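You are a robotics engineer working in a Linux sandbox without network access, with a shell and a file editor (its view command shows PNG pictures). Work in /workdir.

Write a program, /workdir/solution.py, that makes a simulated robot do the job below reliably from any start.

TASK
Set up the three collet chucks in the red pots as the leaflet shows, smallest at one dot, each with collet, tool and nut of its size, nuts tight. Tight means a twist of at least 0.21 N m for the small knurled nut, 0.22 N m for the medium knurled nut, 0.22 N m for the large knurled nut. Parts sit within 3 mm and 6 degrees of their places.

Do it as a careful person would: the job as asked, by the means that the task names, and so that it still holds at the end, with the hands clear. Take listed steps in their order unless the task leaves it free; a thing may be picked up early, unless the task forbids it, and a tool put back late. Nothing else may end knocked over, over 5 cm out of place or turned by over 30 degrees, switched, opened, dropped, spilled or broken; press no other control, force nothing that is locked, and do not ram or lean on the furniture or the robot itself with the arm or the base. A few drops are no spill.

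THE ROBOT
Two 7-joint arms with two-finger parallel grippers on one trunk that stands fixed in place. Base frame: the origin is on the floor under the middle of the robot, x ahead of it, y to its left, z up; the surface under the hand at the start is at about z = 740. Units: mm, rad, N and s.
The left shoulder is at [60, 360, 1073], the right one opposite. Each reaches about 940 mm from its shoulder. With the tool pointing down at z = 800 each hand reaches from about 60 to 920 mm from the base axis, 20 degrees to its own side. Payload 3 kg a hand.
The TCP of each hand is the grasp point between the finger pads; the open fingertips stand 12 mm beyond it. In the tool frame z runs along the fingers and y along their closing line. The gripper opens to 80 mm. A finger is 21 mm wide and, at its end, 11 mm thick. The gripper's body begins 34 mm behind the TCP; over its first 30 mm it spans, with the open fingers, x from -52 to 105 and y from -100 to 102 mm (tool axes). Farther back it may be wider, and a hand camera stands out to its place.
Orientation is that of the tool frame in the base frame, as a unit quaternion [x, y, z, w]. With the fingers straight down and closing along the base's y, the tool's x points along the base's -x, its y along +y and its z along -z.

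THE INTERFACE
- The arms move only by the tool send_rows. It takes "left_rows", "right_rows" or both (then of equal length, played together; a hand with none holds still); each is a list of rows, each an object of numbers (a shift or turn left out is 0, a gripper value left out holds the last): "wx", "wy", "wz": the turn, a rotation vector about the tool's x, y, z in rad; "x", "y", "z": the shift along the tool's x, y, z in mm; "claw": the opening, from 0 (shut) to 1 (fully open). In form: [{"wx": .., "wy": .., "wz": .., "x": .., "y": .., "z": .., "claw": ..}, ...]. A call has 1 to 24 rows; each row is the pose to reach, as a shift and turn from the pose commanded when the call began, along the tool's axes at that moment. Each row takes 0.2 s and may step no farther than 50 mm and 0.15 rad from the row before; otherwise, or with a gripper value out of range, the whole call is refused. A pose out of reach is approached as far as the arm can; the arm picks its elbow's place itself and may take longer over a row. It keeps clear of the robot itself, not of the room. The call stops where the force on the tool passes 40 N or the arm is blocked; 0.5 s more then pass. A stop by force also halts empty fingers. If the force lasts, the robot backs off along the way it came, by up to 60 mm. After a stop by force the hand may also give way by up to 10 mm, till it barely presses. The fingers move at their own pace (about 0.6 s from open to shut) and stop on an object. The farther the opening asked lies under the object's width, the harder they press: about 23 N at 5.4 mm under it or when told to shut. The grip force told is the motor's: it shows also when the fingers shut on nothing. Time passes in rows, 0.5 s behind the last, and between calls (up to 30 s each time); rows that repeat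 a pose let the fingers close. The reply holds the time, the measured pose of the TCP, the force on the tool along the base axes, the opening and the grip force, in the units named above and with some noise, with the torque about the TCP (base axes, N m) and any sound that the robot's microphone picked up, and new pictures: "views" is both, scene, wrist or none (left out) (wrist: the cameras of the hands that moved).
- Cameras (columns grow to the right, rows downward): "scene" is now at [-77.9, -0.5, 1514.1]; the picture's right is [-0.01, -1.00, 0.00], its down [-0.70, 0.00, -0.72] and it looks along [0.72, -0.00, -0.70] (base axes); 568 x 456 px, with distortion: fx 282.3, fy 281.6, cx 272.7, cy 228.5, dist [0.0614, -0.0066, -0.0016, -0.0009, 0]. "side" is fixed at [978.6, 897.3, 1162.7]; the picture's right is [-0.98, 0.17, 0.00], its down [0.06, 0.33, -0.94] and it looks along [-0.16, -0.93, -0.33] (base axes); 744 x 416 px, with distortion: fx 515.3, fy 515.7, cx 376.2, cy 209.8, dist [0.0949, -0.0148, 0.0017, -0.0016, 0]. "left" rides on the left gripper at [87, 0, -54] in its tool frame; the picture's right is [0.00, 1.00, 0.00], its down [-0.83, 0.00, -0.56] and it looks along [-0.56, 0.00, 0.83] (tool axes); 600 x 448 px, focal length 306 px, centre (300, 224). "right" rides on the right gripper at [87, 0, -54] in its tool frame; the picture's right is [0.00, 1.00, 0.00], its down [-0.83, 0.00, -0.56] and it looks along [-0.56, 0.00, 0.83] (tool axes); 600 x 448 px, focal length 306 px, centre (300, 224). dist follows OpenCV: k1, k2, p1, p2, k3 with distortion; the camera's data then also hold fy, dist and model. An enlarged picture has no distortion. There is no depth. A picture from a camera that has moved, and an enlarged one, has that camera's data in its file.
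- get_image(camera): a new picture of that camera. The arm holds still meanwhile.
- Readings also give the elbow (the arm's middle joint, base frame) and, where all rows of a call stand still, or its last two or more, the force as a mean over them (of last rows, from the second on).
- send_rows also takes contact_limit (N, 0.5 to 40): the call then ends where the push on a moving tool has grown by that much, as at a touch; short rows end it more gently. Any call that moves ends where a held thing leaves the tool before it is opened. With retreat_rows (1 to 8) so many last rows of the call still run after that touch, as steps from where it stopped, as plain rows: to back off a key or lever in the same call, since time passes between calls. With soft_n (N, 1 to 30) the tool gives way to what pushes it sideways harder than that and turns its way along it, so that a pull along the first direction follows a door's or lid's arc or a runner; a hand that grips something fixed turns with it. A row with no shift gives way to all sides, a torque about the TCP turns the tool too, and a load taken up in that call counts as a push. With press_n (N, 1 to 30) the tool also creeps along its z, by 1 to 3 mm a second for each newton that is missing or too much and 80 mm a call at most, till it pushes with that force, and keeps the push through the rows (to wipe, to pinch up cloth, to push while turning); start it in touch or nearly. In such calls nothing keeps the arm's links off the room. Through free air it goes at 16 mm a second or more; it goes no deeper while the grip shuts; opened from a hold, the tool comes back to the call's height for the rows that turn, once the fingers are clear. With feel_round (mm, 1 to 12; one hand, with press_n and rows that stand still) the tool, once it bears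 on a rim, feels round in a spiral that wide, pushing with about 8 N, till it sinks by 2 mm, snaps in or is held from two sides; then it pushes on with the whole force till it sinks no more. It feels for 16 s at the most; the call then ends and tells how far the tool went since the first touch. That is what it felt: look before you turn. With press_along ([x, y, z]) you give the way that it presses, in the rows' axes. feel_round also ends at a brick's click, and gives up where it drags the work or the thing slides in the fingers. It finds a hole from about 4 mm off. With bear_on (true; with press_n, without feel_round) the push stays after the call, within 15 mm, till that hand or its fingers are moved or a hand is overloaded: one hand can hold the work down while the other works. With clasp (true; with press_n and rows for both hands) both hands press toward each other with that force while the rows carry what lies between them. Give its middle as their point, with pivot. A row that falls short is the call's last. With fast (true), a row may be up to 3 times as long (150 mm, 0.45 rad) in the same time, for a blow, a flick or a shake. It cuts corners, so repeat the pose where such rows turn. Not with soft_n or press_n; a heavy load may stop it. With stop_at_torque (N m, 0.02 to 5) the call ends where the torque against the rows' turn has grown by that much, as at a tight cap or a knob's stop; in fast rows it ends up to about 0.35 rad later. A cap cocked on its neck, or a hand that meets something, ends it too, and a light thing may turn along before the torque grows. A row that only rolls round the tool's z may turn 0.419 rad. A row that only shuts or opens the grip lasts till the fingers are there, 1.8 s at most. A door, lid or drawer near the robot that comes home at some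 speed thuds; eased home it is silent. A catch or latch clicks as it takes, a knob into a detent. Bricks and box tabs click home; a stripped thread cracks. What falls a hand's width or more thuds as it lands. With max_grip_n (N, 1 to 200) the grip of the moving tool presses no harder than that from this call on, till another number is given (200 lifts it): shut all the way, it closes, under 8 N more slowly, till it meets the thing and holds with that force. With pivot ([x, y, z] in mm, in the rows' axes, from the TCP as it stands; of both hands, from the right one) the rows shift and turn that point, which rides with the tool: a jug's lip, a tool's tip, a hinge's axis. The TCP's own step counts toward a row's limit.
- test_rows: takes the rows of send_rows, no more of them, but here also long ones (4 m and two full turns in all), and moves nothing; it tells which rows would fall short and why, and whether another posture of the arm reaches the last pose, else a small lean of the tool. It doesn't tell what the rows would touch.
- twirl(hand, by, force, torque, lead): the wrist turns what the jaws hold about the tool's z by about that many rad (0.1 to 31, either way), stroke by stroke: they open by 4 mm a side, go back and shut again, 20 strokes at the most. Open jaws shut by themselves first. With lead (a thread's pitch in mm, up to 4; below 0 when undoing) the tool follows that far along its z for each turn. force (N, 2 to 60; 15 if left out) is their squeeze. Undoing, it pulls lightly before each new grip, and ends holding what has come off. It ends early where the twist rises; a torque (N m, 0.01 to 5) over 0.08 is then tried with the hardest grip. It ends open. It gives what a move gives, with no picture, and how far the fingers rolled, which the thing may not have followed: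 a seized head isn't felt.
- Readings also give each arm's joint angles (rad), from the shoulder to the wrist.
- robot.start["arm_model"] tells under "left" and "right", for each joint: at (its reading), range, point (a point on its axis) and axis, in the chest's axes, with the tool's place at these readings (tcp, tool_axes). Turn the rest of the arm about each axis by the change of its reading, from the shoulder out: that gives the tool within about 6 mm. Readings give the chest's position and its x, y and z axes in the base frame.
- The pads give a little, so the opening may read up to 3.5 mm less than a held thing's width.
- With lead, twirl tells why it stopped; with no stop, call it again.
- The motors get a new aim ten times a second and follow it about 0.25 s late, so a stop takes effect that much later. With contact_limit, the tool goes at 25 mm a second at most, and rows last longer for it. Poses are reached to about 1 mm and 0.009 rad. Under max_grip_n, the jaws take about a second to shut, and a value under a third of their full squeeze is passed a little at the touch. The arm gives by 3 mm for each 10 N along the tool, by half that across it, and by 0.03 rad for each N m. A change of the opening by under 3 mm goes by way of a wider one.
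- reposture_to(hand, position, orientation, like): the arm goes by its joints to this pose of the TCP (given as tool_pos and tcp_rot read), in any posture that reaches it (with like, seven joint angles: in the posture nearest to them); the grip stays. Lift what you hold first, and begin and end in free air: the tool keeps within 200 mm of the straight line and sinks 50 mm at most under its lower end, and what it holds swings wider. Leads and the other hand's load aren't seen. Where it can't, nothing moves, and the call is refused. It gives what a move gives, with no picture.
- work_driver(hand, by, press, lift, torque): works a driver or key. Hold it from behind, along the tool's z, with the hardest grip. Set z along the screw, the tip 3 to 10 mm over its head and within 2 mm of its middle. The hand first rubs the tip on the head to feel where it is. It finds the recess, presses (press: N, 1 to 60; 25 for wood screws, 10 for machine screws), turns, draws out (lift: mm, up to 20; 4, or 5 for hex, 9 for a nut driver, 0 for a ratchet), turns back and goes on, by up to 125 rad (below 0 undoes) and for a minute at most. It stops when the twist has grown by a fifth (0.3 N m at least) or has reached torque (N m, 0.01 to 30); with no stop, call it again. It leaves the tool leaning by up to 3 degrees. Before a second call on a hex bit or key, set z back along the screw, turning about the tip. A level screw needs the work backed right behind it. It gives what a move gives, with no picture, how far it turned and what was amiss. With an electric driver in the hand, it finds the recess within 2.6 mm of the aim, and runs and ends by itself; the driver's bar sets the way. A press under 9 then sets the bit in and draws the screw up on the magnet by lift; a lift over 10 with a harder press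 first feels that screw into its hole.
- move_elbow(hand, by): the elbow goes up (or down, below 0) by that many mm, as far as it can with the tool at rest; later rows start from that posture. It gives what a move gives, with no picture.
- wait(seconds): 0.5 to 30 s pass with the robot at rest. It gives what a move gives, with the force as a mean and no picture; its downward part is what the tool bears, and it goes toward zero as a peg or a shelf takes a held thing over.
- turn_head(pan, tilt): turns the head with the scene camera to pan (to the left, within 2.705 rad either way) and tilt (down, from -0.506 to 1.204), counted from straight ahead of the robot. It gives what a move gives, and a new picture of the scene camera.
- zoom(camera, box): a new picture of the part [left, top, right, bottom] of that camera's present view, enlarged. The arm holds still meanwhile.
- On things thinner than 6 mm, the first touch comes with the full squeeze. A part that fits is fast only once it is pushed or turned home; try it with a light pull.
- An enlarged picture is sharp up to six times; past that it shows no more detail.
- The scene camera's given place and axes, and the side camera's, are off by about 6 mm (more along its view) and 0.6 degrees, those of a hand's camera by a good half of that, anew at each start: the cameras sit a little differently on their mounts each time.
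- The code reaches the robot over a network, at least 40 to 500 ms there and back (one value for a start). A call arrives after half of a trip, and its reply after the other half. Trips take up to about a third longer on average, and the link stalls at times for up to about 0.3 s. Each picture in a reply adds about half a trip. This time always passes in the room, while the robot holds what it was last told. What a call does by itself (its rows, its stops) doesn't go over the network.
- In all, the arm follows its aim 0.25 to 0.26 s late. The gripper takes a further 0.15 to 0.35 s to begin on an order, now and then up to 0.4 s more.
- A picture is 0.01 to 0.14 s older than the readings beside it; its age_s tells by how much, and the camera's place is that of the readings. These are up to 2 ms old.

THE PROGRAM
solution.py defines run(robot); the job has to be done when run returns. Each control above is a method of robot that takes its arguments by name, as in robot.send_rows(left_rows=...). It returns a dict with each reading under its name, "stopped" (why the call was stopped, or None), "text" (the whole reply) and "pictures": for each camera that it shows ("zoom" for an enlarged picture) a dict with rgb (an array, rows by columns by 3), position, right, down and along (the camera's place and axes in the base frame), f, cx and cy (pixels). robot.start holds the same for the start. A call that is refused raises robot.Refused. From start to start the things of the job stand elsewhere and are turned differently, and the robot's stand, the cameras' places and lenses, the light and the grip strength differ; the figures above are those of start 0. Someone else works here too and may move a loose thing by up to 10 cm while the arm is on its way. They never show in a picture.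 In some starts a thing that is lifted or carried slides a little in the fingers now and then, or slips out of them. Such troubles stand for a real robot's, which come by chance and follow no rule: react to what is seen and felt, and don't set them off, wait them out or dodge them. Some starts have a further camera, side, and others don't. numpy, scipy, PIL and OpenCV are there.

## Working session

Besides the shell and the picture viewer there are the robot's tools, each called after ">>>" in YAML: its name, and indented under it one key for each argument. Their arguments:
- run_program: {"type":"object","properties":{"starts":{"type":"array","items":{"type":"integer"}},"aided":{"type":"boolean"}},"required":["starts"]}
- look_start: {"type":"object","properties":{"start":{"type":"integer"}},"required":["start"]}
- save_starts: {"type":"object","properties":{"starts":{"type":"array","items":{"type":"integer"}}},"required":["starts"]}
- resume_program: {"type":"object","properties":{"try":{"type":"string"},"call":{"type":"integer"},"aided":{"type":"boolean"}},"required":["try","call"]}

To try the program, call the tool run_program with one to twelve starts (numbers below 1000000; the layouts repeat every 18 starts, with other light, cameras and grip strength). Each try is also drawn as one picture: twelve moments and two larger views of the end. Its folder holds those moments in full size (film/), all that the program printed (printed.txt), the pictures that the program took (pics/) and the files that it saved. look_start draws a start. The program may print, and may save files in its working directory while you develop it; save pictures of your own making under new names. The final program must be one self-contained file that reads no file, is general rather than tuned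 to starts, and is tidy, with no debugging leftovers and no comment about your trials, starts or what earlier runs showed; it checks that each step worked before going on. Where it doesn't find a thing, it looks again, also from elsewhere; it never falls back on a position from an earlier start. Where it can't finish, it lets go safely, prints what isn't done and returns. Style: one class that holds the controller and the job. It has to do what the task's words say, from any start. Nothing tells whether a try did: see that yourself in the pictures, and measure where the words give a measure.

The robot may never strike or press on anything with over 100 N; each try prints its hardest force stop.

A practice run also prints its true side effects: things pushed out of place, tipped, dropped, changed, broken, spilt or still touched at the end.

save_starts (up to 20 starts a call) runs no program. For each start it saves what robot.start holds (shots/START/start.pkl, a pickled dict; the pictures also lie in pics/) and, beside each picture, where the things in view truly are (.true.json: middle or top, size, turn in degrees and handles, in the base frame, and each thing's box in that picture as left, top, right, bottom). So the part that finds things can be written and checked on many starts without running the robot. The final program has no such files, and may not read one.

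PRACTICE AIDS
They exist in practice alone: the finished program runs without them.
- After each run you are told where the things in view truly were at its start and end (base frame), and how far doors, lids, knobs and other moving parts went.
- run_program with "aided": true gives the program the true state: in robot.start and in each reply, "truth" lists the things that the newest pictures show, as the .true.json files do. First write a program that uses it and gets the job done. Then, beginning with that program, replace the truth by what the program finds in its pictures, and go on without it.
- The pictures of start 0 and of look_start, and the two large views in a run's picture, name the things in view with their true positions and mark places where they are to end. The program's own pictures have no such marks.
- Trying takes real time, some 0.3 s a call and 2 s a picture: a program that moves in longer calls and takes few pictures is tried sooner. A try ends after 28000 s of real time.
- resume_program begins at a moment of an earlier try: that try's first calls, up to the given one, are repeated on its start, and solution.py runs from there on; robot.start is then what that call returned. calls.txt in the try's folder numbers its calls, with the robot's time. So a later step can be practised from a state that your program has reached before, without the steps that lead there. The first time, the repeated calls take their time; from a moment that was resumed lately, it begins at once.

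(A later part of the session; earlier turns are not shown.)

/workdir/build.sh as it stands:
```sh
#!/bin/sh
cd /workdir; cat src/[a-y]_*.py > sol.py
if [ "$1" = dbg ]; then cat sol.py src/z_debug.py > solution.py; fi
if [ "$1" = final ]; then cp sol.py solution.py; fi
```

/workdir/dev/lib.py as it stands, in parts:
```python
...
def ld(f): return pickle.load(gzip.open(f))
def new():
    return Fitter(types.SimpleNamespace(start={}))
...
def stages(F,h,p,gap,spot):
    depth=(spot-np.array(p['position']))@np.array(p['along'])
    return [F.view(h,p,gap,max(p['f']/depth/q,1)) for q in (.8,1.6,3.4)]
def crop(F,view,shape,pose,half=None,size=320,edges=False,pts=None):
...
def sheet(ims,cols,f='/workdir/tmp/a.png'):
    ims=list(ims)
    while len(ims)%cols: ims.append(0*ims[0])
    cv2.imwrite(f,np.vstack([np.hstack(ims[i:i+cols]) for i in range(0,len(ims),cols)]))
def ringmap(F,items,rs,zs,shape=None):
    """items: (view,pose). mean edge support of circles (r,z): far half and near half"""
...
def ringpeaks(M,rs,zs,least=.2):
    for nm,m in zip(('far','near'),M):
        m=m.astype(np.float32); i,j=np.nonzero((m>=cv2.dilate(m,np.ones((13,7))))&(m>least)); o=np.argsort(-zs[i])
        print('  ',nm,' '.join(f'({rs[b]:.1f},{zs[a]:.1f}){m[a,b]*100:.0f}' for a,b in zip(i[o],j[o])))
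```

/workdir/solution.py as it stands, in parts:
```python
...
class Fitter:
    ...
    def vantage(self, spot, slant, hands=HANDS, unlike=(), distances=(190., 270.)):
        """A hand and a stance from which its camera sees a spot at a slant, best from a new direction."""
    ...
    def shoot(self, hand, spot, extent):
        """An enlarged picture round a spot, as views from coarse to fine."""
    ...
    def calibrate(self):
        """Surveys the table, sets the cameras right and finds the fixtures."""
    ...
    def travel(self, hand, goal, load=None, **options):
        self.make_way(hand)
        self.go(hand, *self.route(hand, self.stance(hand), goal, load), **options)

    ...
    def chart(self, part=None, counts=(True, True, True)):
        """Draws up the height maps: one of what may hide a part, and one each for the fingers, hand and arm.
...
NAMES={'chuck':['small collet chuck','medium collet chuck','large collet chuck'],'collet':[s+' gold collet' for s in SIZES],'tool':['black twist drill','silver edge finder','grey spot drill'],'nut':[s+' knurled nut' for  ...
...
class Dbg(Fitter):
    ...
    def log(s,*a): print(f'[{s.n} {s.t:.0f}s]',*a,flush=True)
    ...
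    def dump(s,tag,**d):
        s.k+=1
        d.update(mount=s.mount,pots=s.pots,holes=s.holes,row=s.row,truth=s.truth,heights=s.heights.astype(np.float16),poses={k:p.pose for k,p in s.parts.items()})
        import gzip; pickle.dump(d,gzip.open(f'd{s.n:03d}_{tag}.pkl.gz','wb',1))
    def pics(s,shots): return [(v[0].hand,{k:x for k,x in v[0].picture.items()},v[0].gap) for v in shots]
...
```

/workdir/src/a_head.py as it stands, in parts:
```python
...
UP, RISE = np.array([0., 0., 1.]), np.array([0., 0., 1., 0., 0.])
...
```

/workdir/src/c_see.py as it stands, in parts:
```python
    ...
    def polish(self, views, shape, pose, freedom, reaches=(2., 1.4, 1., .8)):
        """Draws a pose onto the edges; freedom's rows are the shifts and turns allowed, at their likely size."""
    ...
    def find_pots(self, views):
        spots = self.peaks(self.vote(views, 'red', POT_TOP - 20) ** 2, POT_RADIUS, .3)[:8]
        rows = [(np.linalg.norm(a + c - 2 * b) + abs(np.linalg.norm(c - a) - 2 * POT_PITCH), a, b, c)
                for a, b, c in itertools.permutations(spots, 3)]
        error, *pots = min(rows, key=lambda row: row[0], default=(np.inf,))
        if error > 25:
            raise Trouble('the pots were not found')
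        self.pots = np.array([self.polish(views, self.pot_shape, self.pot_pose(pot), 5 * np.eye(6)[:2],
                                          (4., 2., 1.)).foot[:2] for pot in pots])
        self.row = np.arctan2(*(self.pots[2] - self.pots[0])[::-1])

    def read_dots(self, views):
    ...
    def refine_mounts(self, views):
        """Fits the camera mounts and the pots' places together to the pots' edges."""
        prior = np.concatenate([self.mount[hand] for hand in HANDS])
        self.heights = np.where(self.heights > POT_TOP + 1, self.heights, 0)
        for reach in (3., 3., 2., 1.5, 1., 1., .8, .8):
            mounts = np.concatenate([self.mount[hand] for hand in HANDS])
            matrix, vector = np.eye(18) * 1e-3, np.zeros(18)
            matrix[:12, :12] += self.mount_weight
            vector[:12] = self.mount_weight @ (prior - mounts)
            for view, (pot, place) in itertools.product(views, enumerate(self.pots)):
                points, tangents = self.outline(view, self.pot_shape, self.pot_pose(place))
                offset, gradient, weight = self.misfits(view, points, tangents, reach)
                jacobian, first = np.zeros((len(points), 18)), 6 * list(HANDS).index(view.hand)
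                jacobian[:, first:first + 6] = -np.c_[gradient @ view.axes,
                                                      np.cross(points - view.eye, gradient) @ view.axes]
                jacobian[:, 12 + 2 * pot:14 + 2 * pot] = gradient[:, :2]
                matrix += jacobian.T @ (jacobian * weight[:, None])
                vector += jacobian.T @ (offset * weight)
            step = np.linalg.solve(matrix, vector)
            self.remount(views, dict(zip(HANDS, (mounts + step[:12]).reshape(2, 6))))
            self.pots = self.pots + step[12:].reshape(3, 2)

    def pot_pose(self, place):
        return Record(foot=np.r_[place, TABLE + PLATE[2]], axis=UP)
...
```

```bash
cd /workdir && python3 - <<'E'
s=open('src/c_see.py').read()
s=s.replace('''                                          (4., 2., 1.)).foot[:2] for pot in pots])
        self.row = np.arctan2(*(self.pots[2] - self.pots[0])[::-1])
''','''                                          (4., 2., 1.)).foot[:2] for pot in pots])
''')
s=s.replace('''            self.pots = self.pots + step[12:].reshape(3, 2)
''','''            self.pots = self.pots + step[12:].reshape(3, 2)
        self.row = np.arctan2(*(self.pots[2] - self.pots[0])[::-1])
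''')
open('src/c_see.py','w').write(s)
E
./build.sh dbg; cat > dev/e10.py <<'E'

def run(robot):
    s=Dbg(robot); s.calibrate()
    T={t['name']:t for t in robot.start['truth']}
    for key,part in s.parts.items():
        T.update(s.truth); t=T.get(NAMES[key[0]][key[1]])
        if not t: continue
        spot=np.array(t['centre'],float)+(0,0,7*(key[0]=='chuck')); s.chart(); shots=[]; yaws=[]
        try:
            for slant in (.7,.25):
                hand,stance=s.vantage(spot,slant,unlike=yaws); s.travel(hand,stance,gap=80)
                shots.append(s.shoot(hand,spot,part.shape.length*.55+22)); yaws.append(stance[3])
        except Trouble as e: s.log(part.name,e); continue
        T.update(s.truth); s.truth=T
        s.dump('insp',spot=spot,keys=[key],shots=s.pics(shots),fits=[])
    print(' '*2100)
E
cat dev/e10.py >> solution.py
```

```text
(no output)
```

>>> run_program:
  starts: [0,4,8,11,17,7]
  aided: true

```text
start 0: the program ran to its end; ended at 317 s after 188 calls; force stops 0; side effects: none; picture: runs/017_start0/film.png
truly, at the start (base frame, mm): small collet chuck middle [740.0, -300.0, 800.0], turned 115.0 degrees; small gold collet middle [798.0, 188.0, 754.0], turned -131.0 degrees; black twist drill middle [640.0, 286.0, 778.0], turned 90.0 degrees; medium collet chuck middle [552.0, -154.0, 791.0], turned -34.0 degrees; medium gold collet middle [591.0, 242.0, 756.0], turned 40.0 degrees; silver edge finder middle [640.0, 174.0, 780.0], turned 130.0 degrees; large collet chuck middle [825.0, -300.0, 800.0], turned 130.0 degrees; large gold collet middle [616.0, 99.0, 757.0], turned -123.0 degrees; grey spot drill middle [640.0, 230.0, 781.0], turned 170.0 degrees; small knurled nut middle [837.0, 355.0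, 751.0], turned -103.0 degrees; medium knurled nut middle [857.0, 189.0, 751.0], turned -148.0 degrees; large knurled nut middle [852.0, 270.0, 751.0], turned 125.0 degrees; leaflet middle [368.0, -147.0, 873.0], turned 96.0 degrees
truly, at the end (base frame, mm): small collet chuck middle [740.0, -300.0, 800.0], turned 115.0 degrees; small gold collet middle [798.0, 188.0, 754.0], turned -131.0 degrees; black twist drill middle [640.0, 286.0, 778.0], turned 90.0 degrees; medium collet chuck middle [552.0, -154.0, 791.0], turned -34.0 degrees; medium gold collet middle [591.0, 242.0, 756.0], turned 40.0 degrees; silver edge finder middle [640.0, 174.0, 780.0], turned 130.0 degrees; large collet chuck middle [825.0, -300.0, 800.0], turned 130.0 degrees; large gold collet middle [616.0, 99.0, 757.0], turned -123.0 degrees; grey spot drill middle [640.0, 230.0, 781.0], turned 170.0 degrees; small knurled nut middle [837.0, 355.0, 751.0], turned -103.0 degrees; medium knurled nut middle [857.0, 189.0, 751.0], turned -148.0 degrees; large knurled nut middle [852.0, 270.0, 751.0], turned 125.0 degrees
-49.91  729.61 -139.94] [ 2.72  0.28  5.69 -0.11  0.06  0.1 ] [-0.91  4.8   3.46 -0.01 -0.   -0.07]
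[79 146s] cal [ 729.71   39.92  729.76  -50.    729.8  -140.01] [ 2.14  0.69  5.28 -0.05  0.12  0.09] [-0.1   5.24  3.73  0.04 -0.1  -0.06]
[79 146s] dots [ 729.8  -140.01  729.76  -50.    729.71   39.92] [[[-5, 3, -6], [-3, -4, 10], [-1, -5, -3]], [[58, -19, 165], [-14, 126, -33], [34, -12, 37]]]

start 4: the program ran to its end; ended at 371 s after 186 calls; force stops 0; side effects: none; picture: runs/017_start4/film.png
truly, at the start (base frame, mm): small collet chuck middle [629.0, 294.0, 791.0], turned 173.0 degrees; small gold collet middle [701.0, -322.0, 754.0], turned 36.0 degrees; black twist drill middle [660.0, -386.0, 778.0], turned -90.0 degrees; medium collet chuck middle [656.0, 139.0, 791.0], turned 143.0 degrees; medium gold collet middle [584.0, -379.0, 756.0], turned -18.0 degrees; silver edge finder middle [660.0, -274.0, 780.0], turned -50.0 degrees; large collet chuck middle [402.0, 81.0, 791.0], turned -126.0 degrees; large gold collet middle [662.0, -169.0, 757.0], turned -19.0 degrees; grey spot drill middle [660.0, -330.0, 781.0], turned -10.0 degrees; small knurled nut middle [487.0, -450.0, 751.0], turned -173.0 degrees; medium knurled nut middle [412.0, -208.0, 751.0], turned -145.0 degrees; large knurled nut middle [431.0, -352.0, 751.0], turned -159.0 degrees; leaflet middle [815.0, -53.0, 873.0], turned -89.0 degrees
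truly, at the end (base frame, mm): small collet chuck middle [629.0, 294.0, 791.0], turned 173.0 degrees; small gold collet middle [701.0, -322.0, 754.0], turned 36.0 degrees; black twist drill middle [660.0, -386.0, 778.0], turned -90.0 degrees; medium collet chuck middle [656.0, 139.0, 791.0], turned 143.0 degrees; medium gold collet middle [584.0, -379.0, 756.0], turned -18.0 degrees; silver edge finder middle [660.0, -274.0, 780.0], turned -50.0 degrees; large collet chuck middle [402.0, 81.0, 791.0], turned -126.0 degrees; large gold collet middle [662.0, -169.0, 757.0], turned -19.0 degrees; grey spot drill middle [660.0, -330.0, 781.0], turned -10.0 degrees; small knurled nut middle [487.0, -450.0, 751.0], turned -173.0 degrees; medium knurled nut middle [412.0, -208.0, 751.0], turned -145.0 degrees; large knurled nut middle [431.0, -352.0, 751.0], turned -159.0 degrees
05  570.24  -50.04  570.17 -140.1 ] [1.17 0.43 3.32 0.09 0.05 0.15] [ 1.66  1.93  0.57  0.31 -0.52  0.19]
[79 172s] cal [ 570.09   39.99  570.11  -50.03  570.12 -139.92] [1.28 0.77 3.22 0.12 0.04 0.16] [ 1.22  0.95  0.79  0.18 -0.46  0.18]
[79 172s] dots [ 570.09   39.99  570.11  -50.03  570.12 -139.92] [[[58, -11, 63], [-16, 134, -28], [57, -23, 176]], [[0, -1, 0], [-7, -1, -11], [-3, -2, -3]]]

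start 8: the program ran to its end; ended at 301 s after 188 calls; force stops 0; side effects: none; picture: runs/017_start8/film.png
truly, at the start (base frame, mm): small collet chuck middle [519.0, 305.0, 791.0], turned -154.0 degrees; small gold collet middle [486.0, -34.0, 754.0], turned -167.0 degrees; black twist drill middle [660.0, -186.0, 778.0], turned -90.0 degrees; medium collet chuck middle [667.0, 194.0, 791.0], turned -56.0 degrees; medium gold collet middle [545.0, -282.0, 756.0], turned 139.0 degrees; silver edge finder middle [660.0, -74.0, 780.0], turned -50.0 degrees; large collet chuck middle [418.0, 233.0, 791.0], turned 94.0 degrees; large gold collet middle [570.0, -17.0, 752.0], turned -15.0 degrees; grey spot drill middle [660.0, -130.0, 781.0], turned -10.0 degrees; small knurled nut middle [428.0, -227.0, 751.0], turned 161.0 degrees; medium knurled nut middle [430.0, -22.0, 751.0], turned -114.0 degrees; large knurled nut middle [448.0, -92.0, 751.0], turned -153.0 degrees; leaflet middle [874.0, 67.0, 873.0], turned -101.0 degrees
truly, at the end (base frame, mm): small collet chuck middle [519.0, 305.0, 791.0], turned -154.0 degrees; small gold collet middle [486.0, -34.0, 754.0], turned -167.0 degrees; black twist drill middle [660.0, -186.0, 778.0], turned -90.0 degrees; medium collet chuck middle [667.0, 194.0, 791.0], turned -56.0 degrees; medium gold collet middle [545.0, -282.0, 756.0], turned 139.0 degrees; silver edge finder middle [660.0, -74.0, 780.0], turned -50.0 degrees; large collet chuck middle [418.0, 233.0, 791.0], turned 94.0 degrees; large gold collet middle [570.0, -17.0, 752.0], turned -15.0 degrees; grey spot drill middle [660.0, -130.0, 781.0], turned -10.0 degrees; small knurled nut middle [428.0, -227.0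, 751.0], turned 161.0 degrees; medium knurled nut middle [430.0, -22.0, 751.0], turned -114.0 degrees; large knurled nut middle [448.0, -92.0, 751.0], turned -153.0 degrees; leaflet middle [874.0, 67.0, 873.0], turned -101.0 degrees
31 239.78 570.16 149.79 570.2   59.79] [ 1.33 -1.21 -2.28 -0.02 -0.25  0.43] [ 0.35  1.24  2.15  0.55 -0.39  0.09]
[80 143s] cal [570.03 239.84 570.04 149.91 570.06  60.  ] [ 1.47 -0.31 -2.06  0.1  -0.28  0.38] [-1.01  0.57  2.85  0.45 -0.22  0.03]
[80 143s] dots [570.03 239.84 570.04 149.91 570.06  60.  ] [[[54, -7, 58], [-15, 118, -22], [56, -25, 185]], [[3, 1, 1], [-7, -11, -4], [-3, 2, -3]]]

start 11: the program ran to its end; ended at 295 s after 187 calls; force stops 0; side effects: none; picture: runs/017_start11/film.png
truly, at the start (base frame, mm): small collet chuck middle [562.0, 227.0, 780.0], turned -177.0 degrees; small gold collet middle [578.0, -230.0, 754.0], turned -142.0 degrees; black twist drill middle [610.0, -286.0, 778.0], turned -90.0 degrees; medium collet chuck middle [598.0, 81.0, 791.0], turned 147.0 degrees; medium gold collet middle [551.0, -354.0, 756.0], turned 129.0 degrees; silver edge finder middle [610.0, -174.0, 780.0], turned -50.0 degrees; large collet chuck middle [455.0, 65.0, 791.0], turned 45.0 degrees; large gold collet middle [500.0, -174.0, 762.0], turned -90.0 degrees; grey spot drill middle [610.0, -230.0, 781.0], turned -10.0 degrees; small knurled nut middle [420.0, -256.0, 751.0], turned 17.0 degrees; medium knurled nut middle [387.0, -95.0, 751.0], turned 111.0 degrees; large knurled nut middle [396.0, -158.0, 751.0], turned -12.0 degrees; leaflet middle [795.0, -12.0, 873.0], turned -84.0 degrees
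truly, at the end (base frame, mm): small collet chuck middle [562.0, 227.0, 780.0], turned -177.0 degrees; small gold collet middle [578.0, -230.0, 754.0], turned -142.0 degrees; black twist drill middle [610.0, -286.0, 778.0], turned -90.0 degrees; medium collet chuck middle [598.0, 81.0, 791.0], turned 147.0 degrees; medium gold collet middle [551.0, -354.0, 756.0], turned 129.0 degrees; silver edge finder middle [610.0, -174.0, 780.0], turned -50.0 degrees; large collet chuck middle [455.0, 65.0, 791.0], turned 45.0 degrees; large gold collet middle [500.0, -174.0, 762.0], turned -90.0 degrees; grey spot drill middle [610.0, -230.0, 781.0], turned -10.0 degrees; small knurled nut middle [420.0, -256.0, 751.0], turned 17.0 degrees; medium knurled nut middle [387.0, -95.0, 751.0], turned 111.0 degrees; large knurled nut middle [396.0, -158.0, 751.0], turned -12.0 degrees; leaflet middle [795.0, -12.0, 873.0], turned -84.0 degrees
75 139.37 519.77  49.33 519.74 -40.63] [-4.6   5.57 -4.46 -0.06  0.12 -0.22] [-3.    1.12  4.91 -0.08  0.46 -0.25]
[79 140s] cal [519.81 139.64 519.78  49.71 519.7  -40.23] [-4.09  5.84 -4.52 -0.01  0.07 -0.25] [-2.84  0.77  4.89 -0.13  0.45 -0.2 ]
[79 140s] dots [519.81 139.64 519.78  49.71 519.7  -40.23] [[[57, -14, 62], [-5, 43, -12], [42, -17, 141]], [[-1, -1, 3], [-5, -7, -4], [-6, 3, -6]]]

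start 17: the program ran to its end; ended at 331 s after 188 calls; force stops 0; side effects: none; picture: runs/017_start17/film.png
truly, at the start (base frame, mm): small collet chuck middle [359.0, 119.0, 791.0], turned -119.0 degrees; small gold collet middle [558.0, -230.0, 754.0], turned -54.0 degrees; black twist drill middle [610.0, -286.0, 778.0], turned -90.0 degrees; medium collet chuck middle [634.0, 183.0, 762.0], turned 137.0 degrees; medium gold collet middle [444.0, -312.0, 756.0], turned -11.0 degrees; silver edge finder middle [610.0, -174.0, 780.0], turned -50.0 degrees; large collet chuck middle [363.0, 416.0, 762.0], turned -173.0 degrees; large gold collet middle [350.0, -27.0, 757.0], turned -157.0 degrees; grey spot drill middle [610.0, -230.0, 781.0], turned -10.0 degrees; small knurled nut middle [420.0, -416.0, 751.0], turned 1.0 degrees; medium knurled nut middle [432.0, -141.0, 751.0], turned 168.0 degrees; large knurled nut middle [376.0, -235.0, 751.0], turned -66.0 degrees; leaflet middle [773.0, -42.0, 873.0], turned -79.0 degrees
truly, at the end (base frame, mm): small collet chuck middle [359.0, 119.0, 791.0], turned -119.0 degrees; small gold collet middle [558.0, -230.0, 754.0], turned -54.0 degrees; black twist drill middle [610.0, -286.0, 778.0], turned -90.0 degrees; medium collet chuck middle [634.0, 183.0, 762.0], turned 137.0 degrees; medium gold collet middle [444.0, -312.0, 756.0], turned -11.0 degrees; silver edge finder middle [610.0, -174.0, 780.0], turned -50.0 degrees; large collet chuck middle [363.0, 416.0, 762.0], turned -173.0 degrees; large gold collet middle [350.0, -27.0, 757.0], turned -157.0 degrees; grey spot drill middle [610.0, -230.0, 781.0], turned -10.0 degrees; small knurled nut middle [420.0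, -416.0, 751.0], turned 1.0 degrees; medium knurled nut middle [432.0, -141.0, 751.0], turned 168.0 degrees; large knurled nut middle [376.0, -235.0, 751.0], turned -66.0 degrees; leaflet middle [773.0, -42.0, 873.0], turned -79.0 degrees
17, -22], [48, -17, 151]], [[-1, 3, -2], [-7, -5, -9], [-4, 0, -4]]]
[136 246s] TEST left hand would fall short: row 3, 4 (row 3: the arm is stretched; short by 5.0 mm and 0.75 rad; another posture of the arm reaches the last pose)
[137 246s] TEST left hand would fall short: row 2, 3, 4 (row 2: the arm is stretched; short by 2.0 mm and 0.244 rad; another posture of the arm reaches the last pose)

start 7: the program ran to its end; ended at 289 s after 187 calls; force stops 0; side effects: none; picture: runs/017_start7/film.png
truly, at the start (base frame, mm): small collet chuck middle [727.0, 75.0, 791.0], turned 81.0 degrees; small gold collet middle [660.0, -206.0, 754.0], turned 129.0 degrees; black twist drill middle [710.0, -336.0, 778.0], turned -90.0 degrees; medium collet chuck middle [748.0, 148.0, 791.0], turned -158.0 degrees; medium gold collet middle [678.0, -427.0, 756.0], turned -88.0 degrees; silver edge finder middle [710.0, -224.0, 780.0], turned -50.0 degrees; large collet chuck middle [488.0, 109.0, 762.0], turned -108.0 degrees; large gold collet middle [600.0, -224.0, 762.0], turned -90.0 degrees; grey spot drill middle [710.0, -280.0, 781.0], turned -10.0 degrees; small knurled nut middle [525.0, -235.0, 751.0], turned 174.0 degrees; medium knurled nut middle [498.0, -152.0, 751.0], turned 123.0 degrees; large knurled nut middle [519.0, -325.0, 751.0], turned 87.0 degrees
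truly, at the end (base frame, mm): small collet chuck middle [727.0, 75.0, 791.0], turned 81.0 degrees; small gold collet middle [660.0, -206.0, 754.0], turned 129.0 degrees; black twist drill middle [710.0, -336.0, 778.0], turned -90.0 degrees; medium collet chuck middle [748.0, 148.0, 791.0], turned -158.0 degrees; medium gold collet middle [678.0, -427.0, 756.0], turned -88.0 degrees; silver edge finder middle [710.0, -224.0, 780.0], turned -50.0 degrees; large collet chuck middle [488.0, 109.0, 762.0], turned -108.0 degrees; large gold collet middle [600.0, -224.0, 762.0], turned -90.0 degrees; grey spot drill middle [710.0, -280.0, 781.0], turned -10.0 degrees; small knurled nut middle [525.0, -235.0, 751.0], turned 174.0 degrees; medium knurled nut middle [498.0, -152.0, 751.0], turned 123.0 degrees; large knurled nut middle [519.0, -325.0, 751.0], turned 87.0 degrees
  89.32 619.66  -0.78 619.69 -90.86] [-1.34  2.58  0.48  0.03  0.04  0.2 ] [-0.26 -0.57 -8.05 -0.32  0.18  0.26]
[79 137s] cal [619.72  89.54 619.78  -0.41 619.79 -90.44] [-1.13  2.47  0.6   0.02  0.02  0.13] [-0.32 -0.13 -7.77 -0.29  0.2   0.26]
[79 137s] dots [619.72  89.54 619.78  -0.41 619.79 -90.44] [[[58, -13, 59], [-12, 113, -23], [47, -22, 147]], [[-2, 3, -7], [-7, -4, -5], [-2, 1, -3]]]
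```

```bash
cd /workdir; for s in 0 4 7 8 11 17; do echo == $s; cut -c1-330 runs/017_start$s/printed.txt | grep -v '^ *$'; done
```

```text
== 0
[42 69s] spots nu(858,190)754 ch(550,-154)709 ch(550,-156)679 co(616,98)617 nu(846,274)597 co(590,242)426 ch(824,-300)423 ch(740,-300)419 nu(838,356)345 co(798,188)287 to(640,230)185 to(640,286)142 to(640,174)90 co(938,-344)-50 co(238,276)-52 co(238,254)-84 co(940,-308)-90 co(638,592)-95 co(938,316)-99 co(940,276)-113 co(940,-24
[79 146s] pre [ 729.55   40.11  729.58  -49.91  729.61 -139.94] [ 2.72  0.28  5.69 -0.11  0.06  0.1 ] [-0.91  4.8   3.46 -0.01 -0.   -0.07]
[79 146s] cal [ 729.71   39.92  729.76  -50.    729.8  -140.01] [ 2.14  0.69  5.28 -0.05  0.12  0.09] [-0.1   5.24  3.73  0.04 -0.1  -0.06]
[79 146s] dots [ 729.8  -140.01  729.76  -50.    729.71   39.92] [[[-5, 3, -6], [-3, -4, 10], [-1, -5, -3]], [[58, -19, 165], [-14, 126, -33], [34, -12, 37]]]
== 4
[42 84s] spots nu(412,-210)848 co(662,-170)619 ch(398,78)481 ch(402,84)467 ch(630,298)330 ch(654,142)293 ch(628,290)291 co(584,-378)277 nu(488,-452)253 co(700,-322)152 ch(658,132)143 nu(432,-344)142 to(660,-330)98 to(660,-386)79 to(660,-274)66 co(444,588)-36 co(412,582)-38 co(430,582)-39 co(872,580)-40 co(752,590)-42 co(504,592)
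[79 172s] pre [ 570.21   40.05  570.24  -50.04  570.17 -140.1 ] [1.17 0.43 3.32 0.09 0.05 0.15] [ 1.66  1.93  0.57  0.31 -0.52  0.19]
[79 172s] cal [ 570.09   39.99  570.11  -50.03  570.12 -139.92] [1.28 0.77 3.22 0.12 0.04 0.16] [ 1.22  0.95  0.79  0.18 -0.46  0.18]
[79 172s] dots [ 570.09   39.99  570.11  -50.03  570.12 -139.92] [[[58, -11, 63], [-16, 134, -28], [57, -23, 176]], [[0, -1, 0], [-7, -1, -11], [-3, -2, -3]]]
== 7
[42 66s] spots nu(498,-156)933 nu(524,-236)749 nu(518,-320)702 ch(746,148)613 ch(726,74)595 co(678,-428)269 co(660,-208)249 ch(754,142)217 to(710,-337)124 co(600,-224)105 to(710,-225)98 to(710,-281)94 co(816,628)-41 co(846,626)-41 co(814,628)-42 co(808,628)-42 co(812,628)-42 co(792,628)-42 co(786,628)-42 co(810,628)-43 co(788,62
[79 137s] pre [619.66  89.32 619.66  -0.78 619.69 -90.86] [-1.34  2.58  0.48  0.03  0.04  0.2 ] [-0.26 -0.57 -8.05 -0.32  0.18  0.26]
[79 137s] cal [619.72  89.54 619.78  -0.41 619.79 -90.44] [-1.13  2.47  0.6   0.02  0.02  0.13] [-0.32 -0.13 -7.77 -0.29  0.2   0.26]
[79 137s] dots [619.72  89.54 619.78  -0.41 619.79 -90.44] [[[58, -13, 59], [-12, 113, -23], [47, -22, 147]], [[-2, 3, -7], [-7, -4, -5], [-2, 1, -3]]]
== 8
[42 69s] spots nu(430,-24)730 nu(448,-86)687 nu(428,-228)606 ch(420,232)460 ch(666,192)429 co(546,-282)285 ch(520,308)269 ch(520,304)253 co(486,-34)184 to(660,-186)145 ch(674,192)136 to(660,-130)131 to(660,-74)63 co(572,-12)-36 nu(522,306)-254 ch(404,228)-267 ch(432,-22)-333 ch(432,-226)-377 ch(448,-92)-421
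[80 143s] pre [570.31 239.78 570.16 149.79 570.2   59.79] [ 1.33 -1.21 -2.28 -0.02 -0.25  0.43] [ 0.35  1.24  2.15  0.55 -0.39  0.09]
[80 143s] cal [570.03 239.84 570.04 149.91 570.06  60.  ] [ 1.47 -0.31 -2.06  0.1  -0.28  0.38] [-1.01  0.57  2.85  0.45 -0.22  0.03]
[80 143s] dots [570.03 239.84 570.04 149.91 570.06  60.  ] [[[54, -7, 58], [-15, 118, -22], [56, -25, 185]], [[3, 1, 1], [-7, -11, -4], [-3, 2, -3]]]
== 11
[42 67s] spots nu(386,-98)777 nu(392,-152)710 nu(418,-258)688 ch(458,62)591 ch(458,64)569 ch(598,82)442 ch(594,80)395 co(550,-354)260 to(610,-287)157 co(578,-230)151 to(610,-231)143 to(610,-175)80 co(500,-174)74 co(1002,-304)-10 co(1004,282)-31 co(1004,336)-42 co(1004,312)-52 ch(996,42)-53 co(306,424)-62 co(1004,202)-65 co(306,-
[79 140s] pre [519.75 139.37 519.77  49.33 519.74 -40.63] [-4.6   5.57 -4.46 -0.06  0.12 -0.22] [-3.    1.12  4.91 -0.08  0.46 -0.25]
[79 140s] cal [519.81 139.64 519.78  49.71 519.7  -40.23] [-4.09  5.84 -4.52 -0.01  0.07 -0.25] [-2.84  0.77  4.89 -0.13  0.45 -0.2 ]
[79 140s] dots [519.81 139.64 519.78  49.71 519.7  -40.23] [[[57, -14, 62], [-5, 43, -12], [42, -17, 141]], [[-1, -1, 3], [-5, -7, -4], [-6, 3, -6]]]
== 17
[42 74s] spots nu(432,-140)854 nu(374,-230)635 nu(420,-418)425 ch(360,120)355 co(350,-28)351 co(444,-314)307 co(558,-232)189 to(610,-231)158 to(610,-287)144 to(610,-175)69 ch(352,116)65 co(1006,-256)-29 co(1006,-312)-30 co(1006,236)-31 co(1006,-290)-34 co(1004,342)-41 co(1006,-354)-43 co(1006,318)-44 co(1006,280)-45 co(306,426)-
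[79 155s] pre [519.92 139.42 519.89  49.38 520.   -40.68] [ 0.25  4.52 -0.98 -0.09  0.15  0.1 ] [-1.76  2.04 -5.6   0.04 -0.43 -0.08]
[79 155s] cal [520.05 139.53 520.    49.6  519.9  -40.35] [ 0.19  4.43 -0.46 -0.11  0.15  0.12] [-1.36  2.38 -5.6   0.07 -0.47 -0.03]
[79 155s] dots [520.05 139.53 520.    49.6  519.9  -40.35] [[[56, -12, 61], [-13, 117, -22], [48, -17, 151]], [[-1, 3, -2], [-7, -5, -9], [-4, 0, -4]]]
[136 246s] TEST left hand would fall short: row 3, 4 (row 3: the arm is stretched; short by 5.0 mm and 0.75 rad; another posture of the arm reaches the last pose)
[137 246s] TEST left hand would fall short: row 2, 3, 4 (row 2: the arm is stretched; short by 2.0 mm and 0.244 rad; another posture of the arm reaches the last pose)
```

```bash
cd /workdir/dev && export OMP_NUM_THREADS=1 && cat >> lib.py <<'E'
def cases(pattern):
    for run in sorted(glob.glob('/workdir/runs/'+pattern)):
        c=ld(glob.glob(run+'/d*_calib.pkl.gz')[0])
        for f in sorted(glob.glob(run+'/d*_insp.pkl.gz')):
            d=ld(f); F=new(); F.mount=d['mount']
            for k in ('ground','bench','leaflet'): setattr(F,k,c[k])
            for k in ('pots','holes','row'): setattr(F,k,d[k])
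            for k,p in d['poses'].items(): F.parts[k].pose=p
            d['name']=f[14:-12]; yield F,d
def getstages(F,d): return list(zip(*[stages(F,*s,d['spot']) for s in d['shots']]))
E
cat > u7.py <<'E'
from lib import *
G={}
for F,d in cases('017_*'):
    key=d['keys'][0]; t=d['truth'][NAMES[key[0]][key[1]]]
    if t['tilt']>3: continue
    part=F.parts[key]; F.chart(); st=getstages(F,d); z0=round(t['centre'][2]-part.shape.length/2)
    p=Record(foot=np.r_[t['centre'][:2],z0].astype(float),axis=UP); p=F.polish(st[2],part.shape,p,np.eye(6)[:2]*2)
    G.setdefault(key,[]).append((F,st[2],p,(p.foot[:2]-t['centre'][:2])))
ims=[]
for key,L in G.items():
    sh=F.parts[key].shape
    print(key,[f'{p.match:.2f}' for _,_,p,_ in L],np.array([e for *_,e in L]).round(1).tolist(),[p.foot[2] for _,_,p,_ in L])
    rs=np.arange(1.5,sh.radius+2,.1); zs=np.arange(-3,sh.length+3,.2)
    ringpeaks(ringmap(F,[(v,p) for _,V,p,_ in L for v in V],rs,zs),rs,zs,.25)
    _,V,p,_=L[1]; F=L[1][0]
    if key[0]==sys.argv[1] or key[0]==sys.argv[2]: ims+=[crop(F,v,sh,p,size=380) for v in V]
sheet(ims,4)
E
timeout 560 python3 u7.py chuck nut
```

```text
('chuck', 0) ['0.44', '0.30', '0.33', '0.33', '0.28'] [[-0.1, -0.2], [-0.1, -0.5], [-0.4, -0.3], [0.1, -0.4], [-0.2, 0.1]] [np.float64(749.0), np.float64(740.0), np.float64(740.0), np.float64(740.0), np.float64(740.0)]
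   far (8.3,104.4)39 (10.1,103.2)32 (8.5,102.4)51 (11.0,102.4)45 (9.6,101.4)37 (4.8,98.2)27 (11.1,97.4)26 (11.2,94.6)25 (6.9,89.2)30 (22.8,66.4)34
   near (10.8,104.6)35 (10.2,103.0)35 (8.6,102.6)49 (11.1,91.8)48 (11.1,85.0)37 (11.2,74.8)25 (11.0,67.2)47 (22.9,66.2)28 (23.0,61.8)36 (23.2,58.0)33 (22.8,51.6)42
('chuck', 1) ['0.38', '0.27', '0.34', '0.32', '0.26'] [[-0.6, -0.2], [0.1, -0.4], [0.2, -0.1], [0.1, -0.1], [-0.2, -0.4]] [np.float64(740.0), np.float64(740.0), np.float64(740.0), np.float64(740.0), np.float64(740.0)]
   far (11.5,103.2)47 (10.5,102.4)57 (12.6,102.2)52 (12.6,96.6)28 (7.7,85.4)28
   near (12.5,104.4)31 (11.6,103.2)42 (10.5,102.2)51 (9.2,100.8)25 (12.6,92.0)52 (12.8,81.6)37 (12.7,74.8)36 (12.7,70.2)38 (12.5,67.2)48 (22.8,66.6)27 (23.7,63.0)27 (22.9,61.8)32 (23.2,57.8)34 (22.7,51.6)36
('chuck', 2) ['0.44', '0.33', '0.36', '0.31'] [[-0.1, -0.1], [-0.6, 0.3], [-0.1, 0.2], [-0.1, -0.0]] [np.float64(749.0), np.float64(740.0), np.float64(740.0), np.float64(740.0)]
   far (15.1,103.8)37 (13.9,102.6)38 (13.0,102.4)56 (16.0,102.4)49 (2.8,87.0)26 (4.3,85.8)27 (2.8,85.2)27 (3.6,81.0)29 (9.5,80.6)34 (11.0,80.6)27 (11.5,78.8)27
   near (15.2,103.0)39 (13.1,102.4)54 (11.6,100.6)26 (11.6,95.4)26 (16.1,92.0)49 (10.3,85.4)26 (16.3,79.4)38 (16.1,67.8)52 (22.8,65.8)35 (23.9,63.6)26 (22.5,62.0)32 (23.3,58.4)33 (22.0,56.8)26 (22.9,52.4)41
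('collet', 0) ['0.29', '0.23', '0.24', '0.27', '0.32', '0.30'] [[-0.4, 0.1], [-0.3, 0.0], [-0.3, -0.4], [0.2, 0.2], [-0.3, -0.7], [-0.6, -0.4]] [np.float64(740.0), np.float64(740.0), np.float64(740.0), np.float64(740.0), np.float64(740.0), np.float64(740.0)]
   far (4.9,28.4)26 (7.3,28.2)27 (4.2,27.4)38 (8.5,26.2)47
   near (4.2,27.6)36 (8.5,26.0)34 (7.9,12.4)28 (7.6,10.6)28 (6.1,1.4)40
('collet', 1) ['0.27', '0.21', '0.31', '0.27', '0.30', '0.27'] [[-0.4, -0.3], [0.2, 0.1], [-0.4, -0.5], [0.1, 0.1], [0.0, 0.1], [-0.3, 0.5]] [np.float64(740.0), np.float64(740.0), np.float64(740.0), np.float64(740.0), np.float64(740.0), np.float64(740.0)]
   far (5.9,32.4)34 (5.1,31.6)45 (10.3,31.0)53
   near (9.2,32.4)29 (5.3,31.8)45 (10.6,30.6)44 (10.4,20.0)26 (10.2,18.2)26 (9.7,14.8)26 (7.6,1.4)50 (8.8,0.2)25
('collet', 2) ['0.34', '0.26', '0.29', '0.31', '0.29'] [[0.3, -0.3], [0.0, -0.2], [-0.3, -0.2], [0.1, 0.2], [-0.4, -0.4]] [np.float64(740.0), np.float64(745.0), np.float64(740.0), np.float64(740.0), np.float64(745.0)]
   far (6.9,35.0)34 (11.8,34.8)45 (6.2,34.0)55 (12.8,33.4)61
   near (13.3,36.8)25 (11.7,34.8)41 (6.2,34.0)56 (13.0,32.8)51 (12.7,21.6)29 (11.7,14.4)30 (11.2,11.2)34 (12.2,8.2)42 (10.4,5.6)38 (11.6,4.2)36 (9.7,1.2)41
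('tool', 0) ['0.43', '0.39', '0.36', '0.36', '0.40', '0.32'] [[0.3, -0.0], [-0.5, -0.3], [-0.2, -0.1], [-0.1, -0.1], [-0.1, -0.3], [-0.2, 0.2]] [np.float64(745.0), np.float64(745.0), np.float64(745.0), np.float64(745.0), np.float64(745.0), np.float64(745.0)]
   far (3.9,64.2)41 (5.3,26.8)30
   near (5.2,27.4)70 (2.8,24.0)33
('tool', 1) ['0.39', '0.29', '0.34', '0.34', '0.32', '0.34'] [[-0.5, 0.1], [-0.3, -0.1], [0.0, -0.6], [-0.4, -0.1], [-0.0, -0.2], [0.6, 0.4]] [np.float64(745.0), np.float64(745.0), np.float64(745.0), np.float64(745.0), np.float64(745.0), np.float64(745.0)]
   far (2.0,70.4)28 (4.9,61.8)41
   near (5.1,62.0)40 (4.9,53.2)41 (2.9,52.0)28 (5.1,31.2)46 (5.0,29.2)46 (6.4,27.8)54 (3.9,24.2)39
('tool', 2) ['0.41', '0.32', '0.43', '0.30', '0.33', '0.30'] [[-0.2, -0.0], [-0.5, -0.1], [-0.3, 0.3], [-0.7, 0.0], [-0.1, -0.3], [0.1, -0.0]] [np.float64(745.0), np.float64(745.0), np.float64(745.0), np.float64(745.0), np.float64(745.0), np.float64(745.0)]
   far (6.0,67.2)31 (7.2,27.2)26
   near (6.0,31.2)37 (7.3,27.4)57 (4.8,24.0)32
('nut', 0) ['0.31', '0.26', '0.35', '0.37', '0.39', '0.24'] [[0.2, -0.1], [-0.5, 0.3], [-0.5, -0.1], [0.3, 0.0], [-0.2, -0.2], [0.0, -0.6]] [np.float64(740.0), np.float64(740.0), np.float64(740.0), np.float64(740.0), np.float64(740.0), np.float64(740.0)]
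   far (11.7,23.2)43 (4.9,22.4)54 (13.8,20.8)57 (5.0,19.6)32
   near (11.6,23.0)38 (4.7,22.0)54 (13.6,21.0)38 (13.9,1.0)47 (15.0,-1.4)30 (11.8,-2.4)26
('nut', 1) ['0.32', '0.28', '0.32', '0.34', '0.29', '0.26'] [[0.3, 0.2], [0.2, 0.4], [0.3, 0.4], [-0.3, 0.3], [0.2, 0.4], [-0.2, -0.2]] [np.float64(740.0), np.float64(740.0), np.float64(740.0), np.float64(740.0), np.float64(740.0), np.float64(740.0)]
   far (6.8,23.2)33 (14.7,23.2)43 (5.9,22.6)51 (16.8,21.0)57 (6.1,19.6)36
   near (14.5,23.0)37 (5.8,22.2)54 (16.5,20.8)41 (18.3,3.4)30 (16.8,0.8)41 (18.3,-0.8)29 (15.3,-1.8)26 (17.5,-2.2)28
('nut', 2) ['0.35', '0.27', '0.26', '0.32', '0.30', '0.27'] [[-0.2, -0.1], [-0.2, -0.0], [-0.1, -0.0], [0.2, 0.1], [-0.3, 0.0], [-0.0, -0.5]] [np.float64(740.0), np.float64(740.0), np.float64(740.0), np.float64(740.0), np.float64(740.0), np.float64(740.0)]
   far (18.6,23.6)41 (6.8,23.0)51 (20.7,21.2)55 (6.9,20.2)45
   near (18.7,24.0)35 (7.0,23.0)48 (20.7,22.0)38 (22.6,4.2)29 (21.1,2.0)39 (22.8,1.0)27
```

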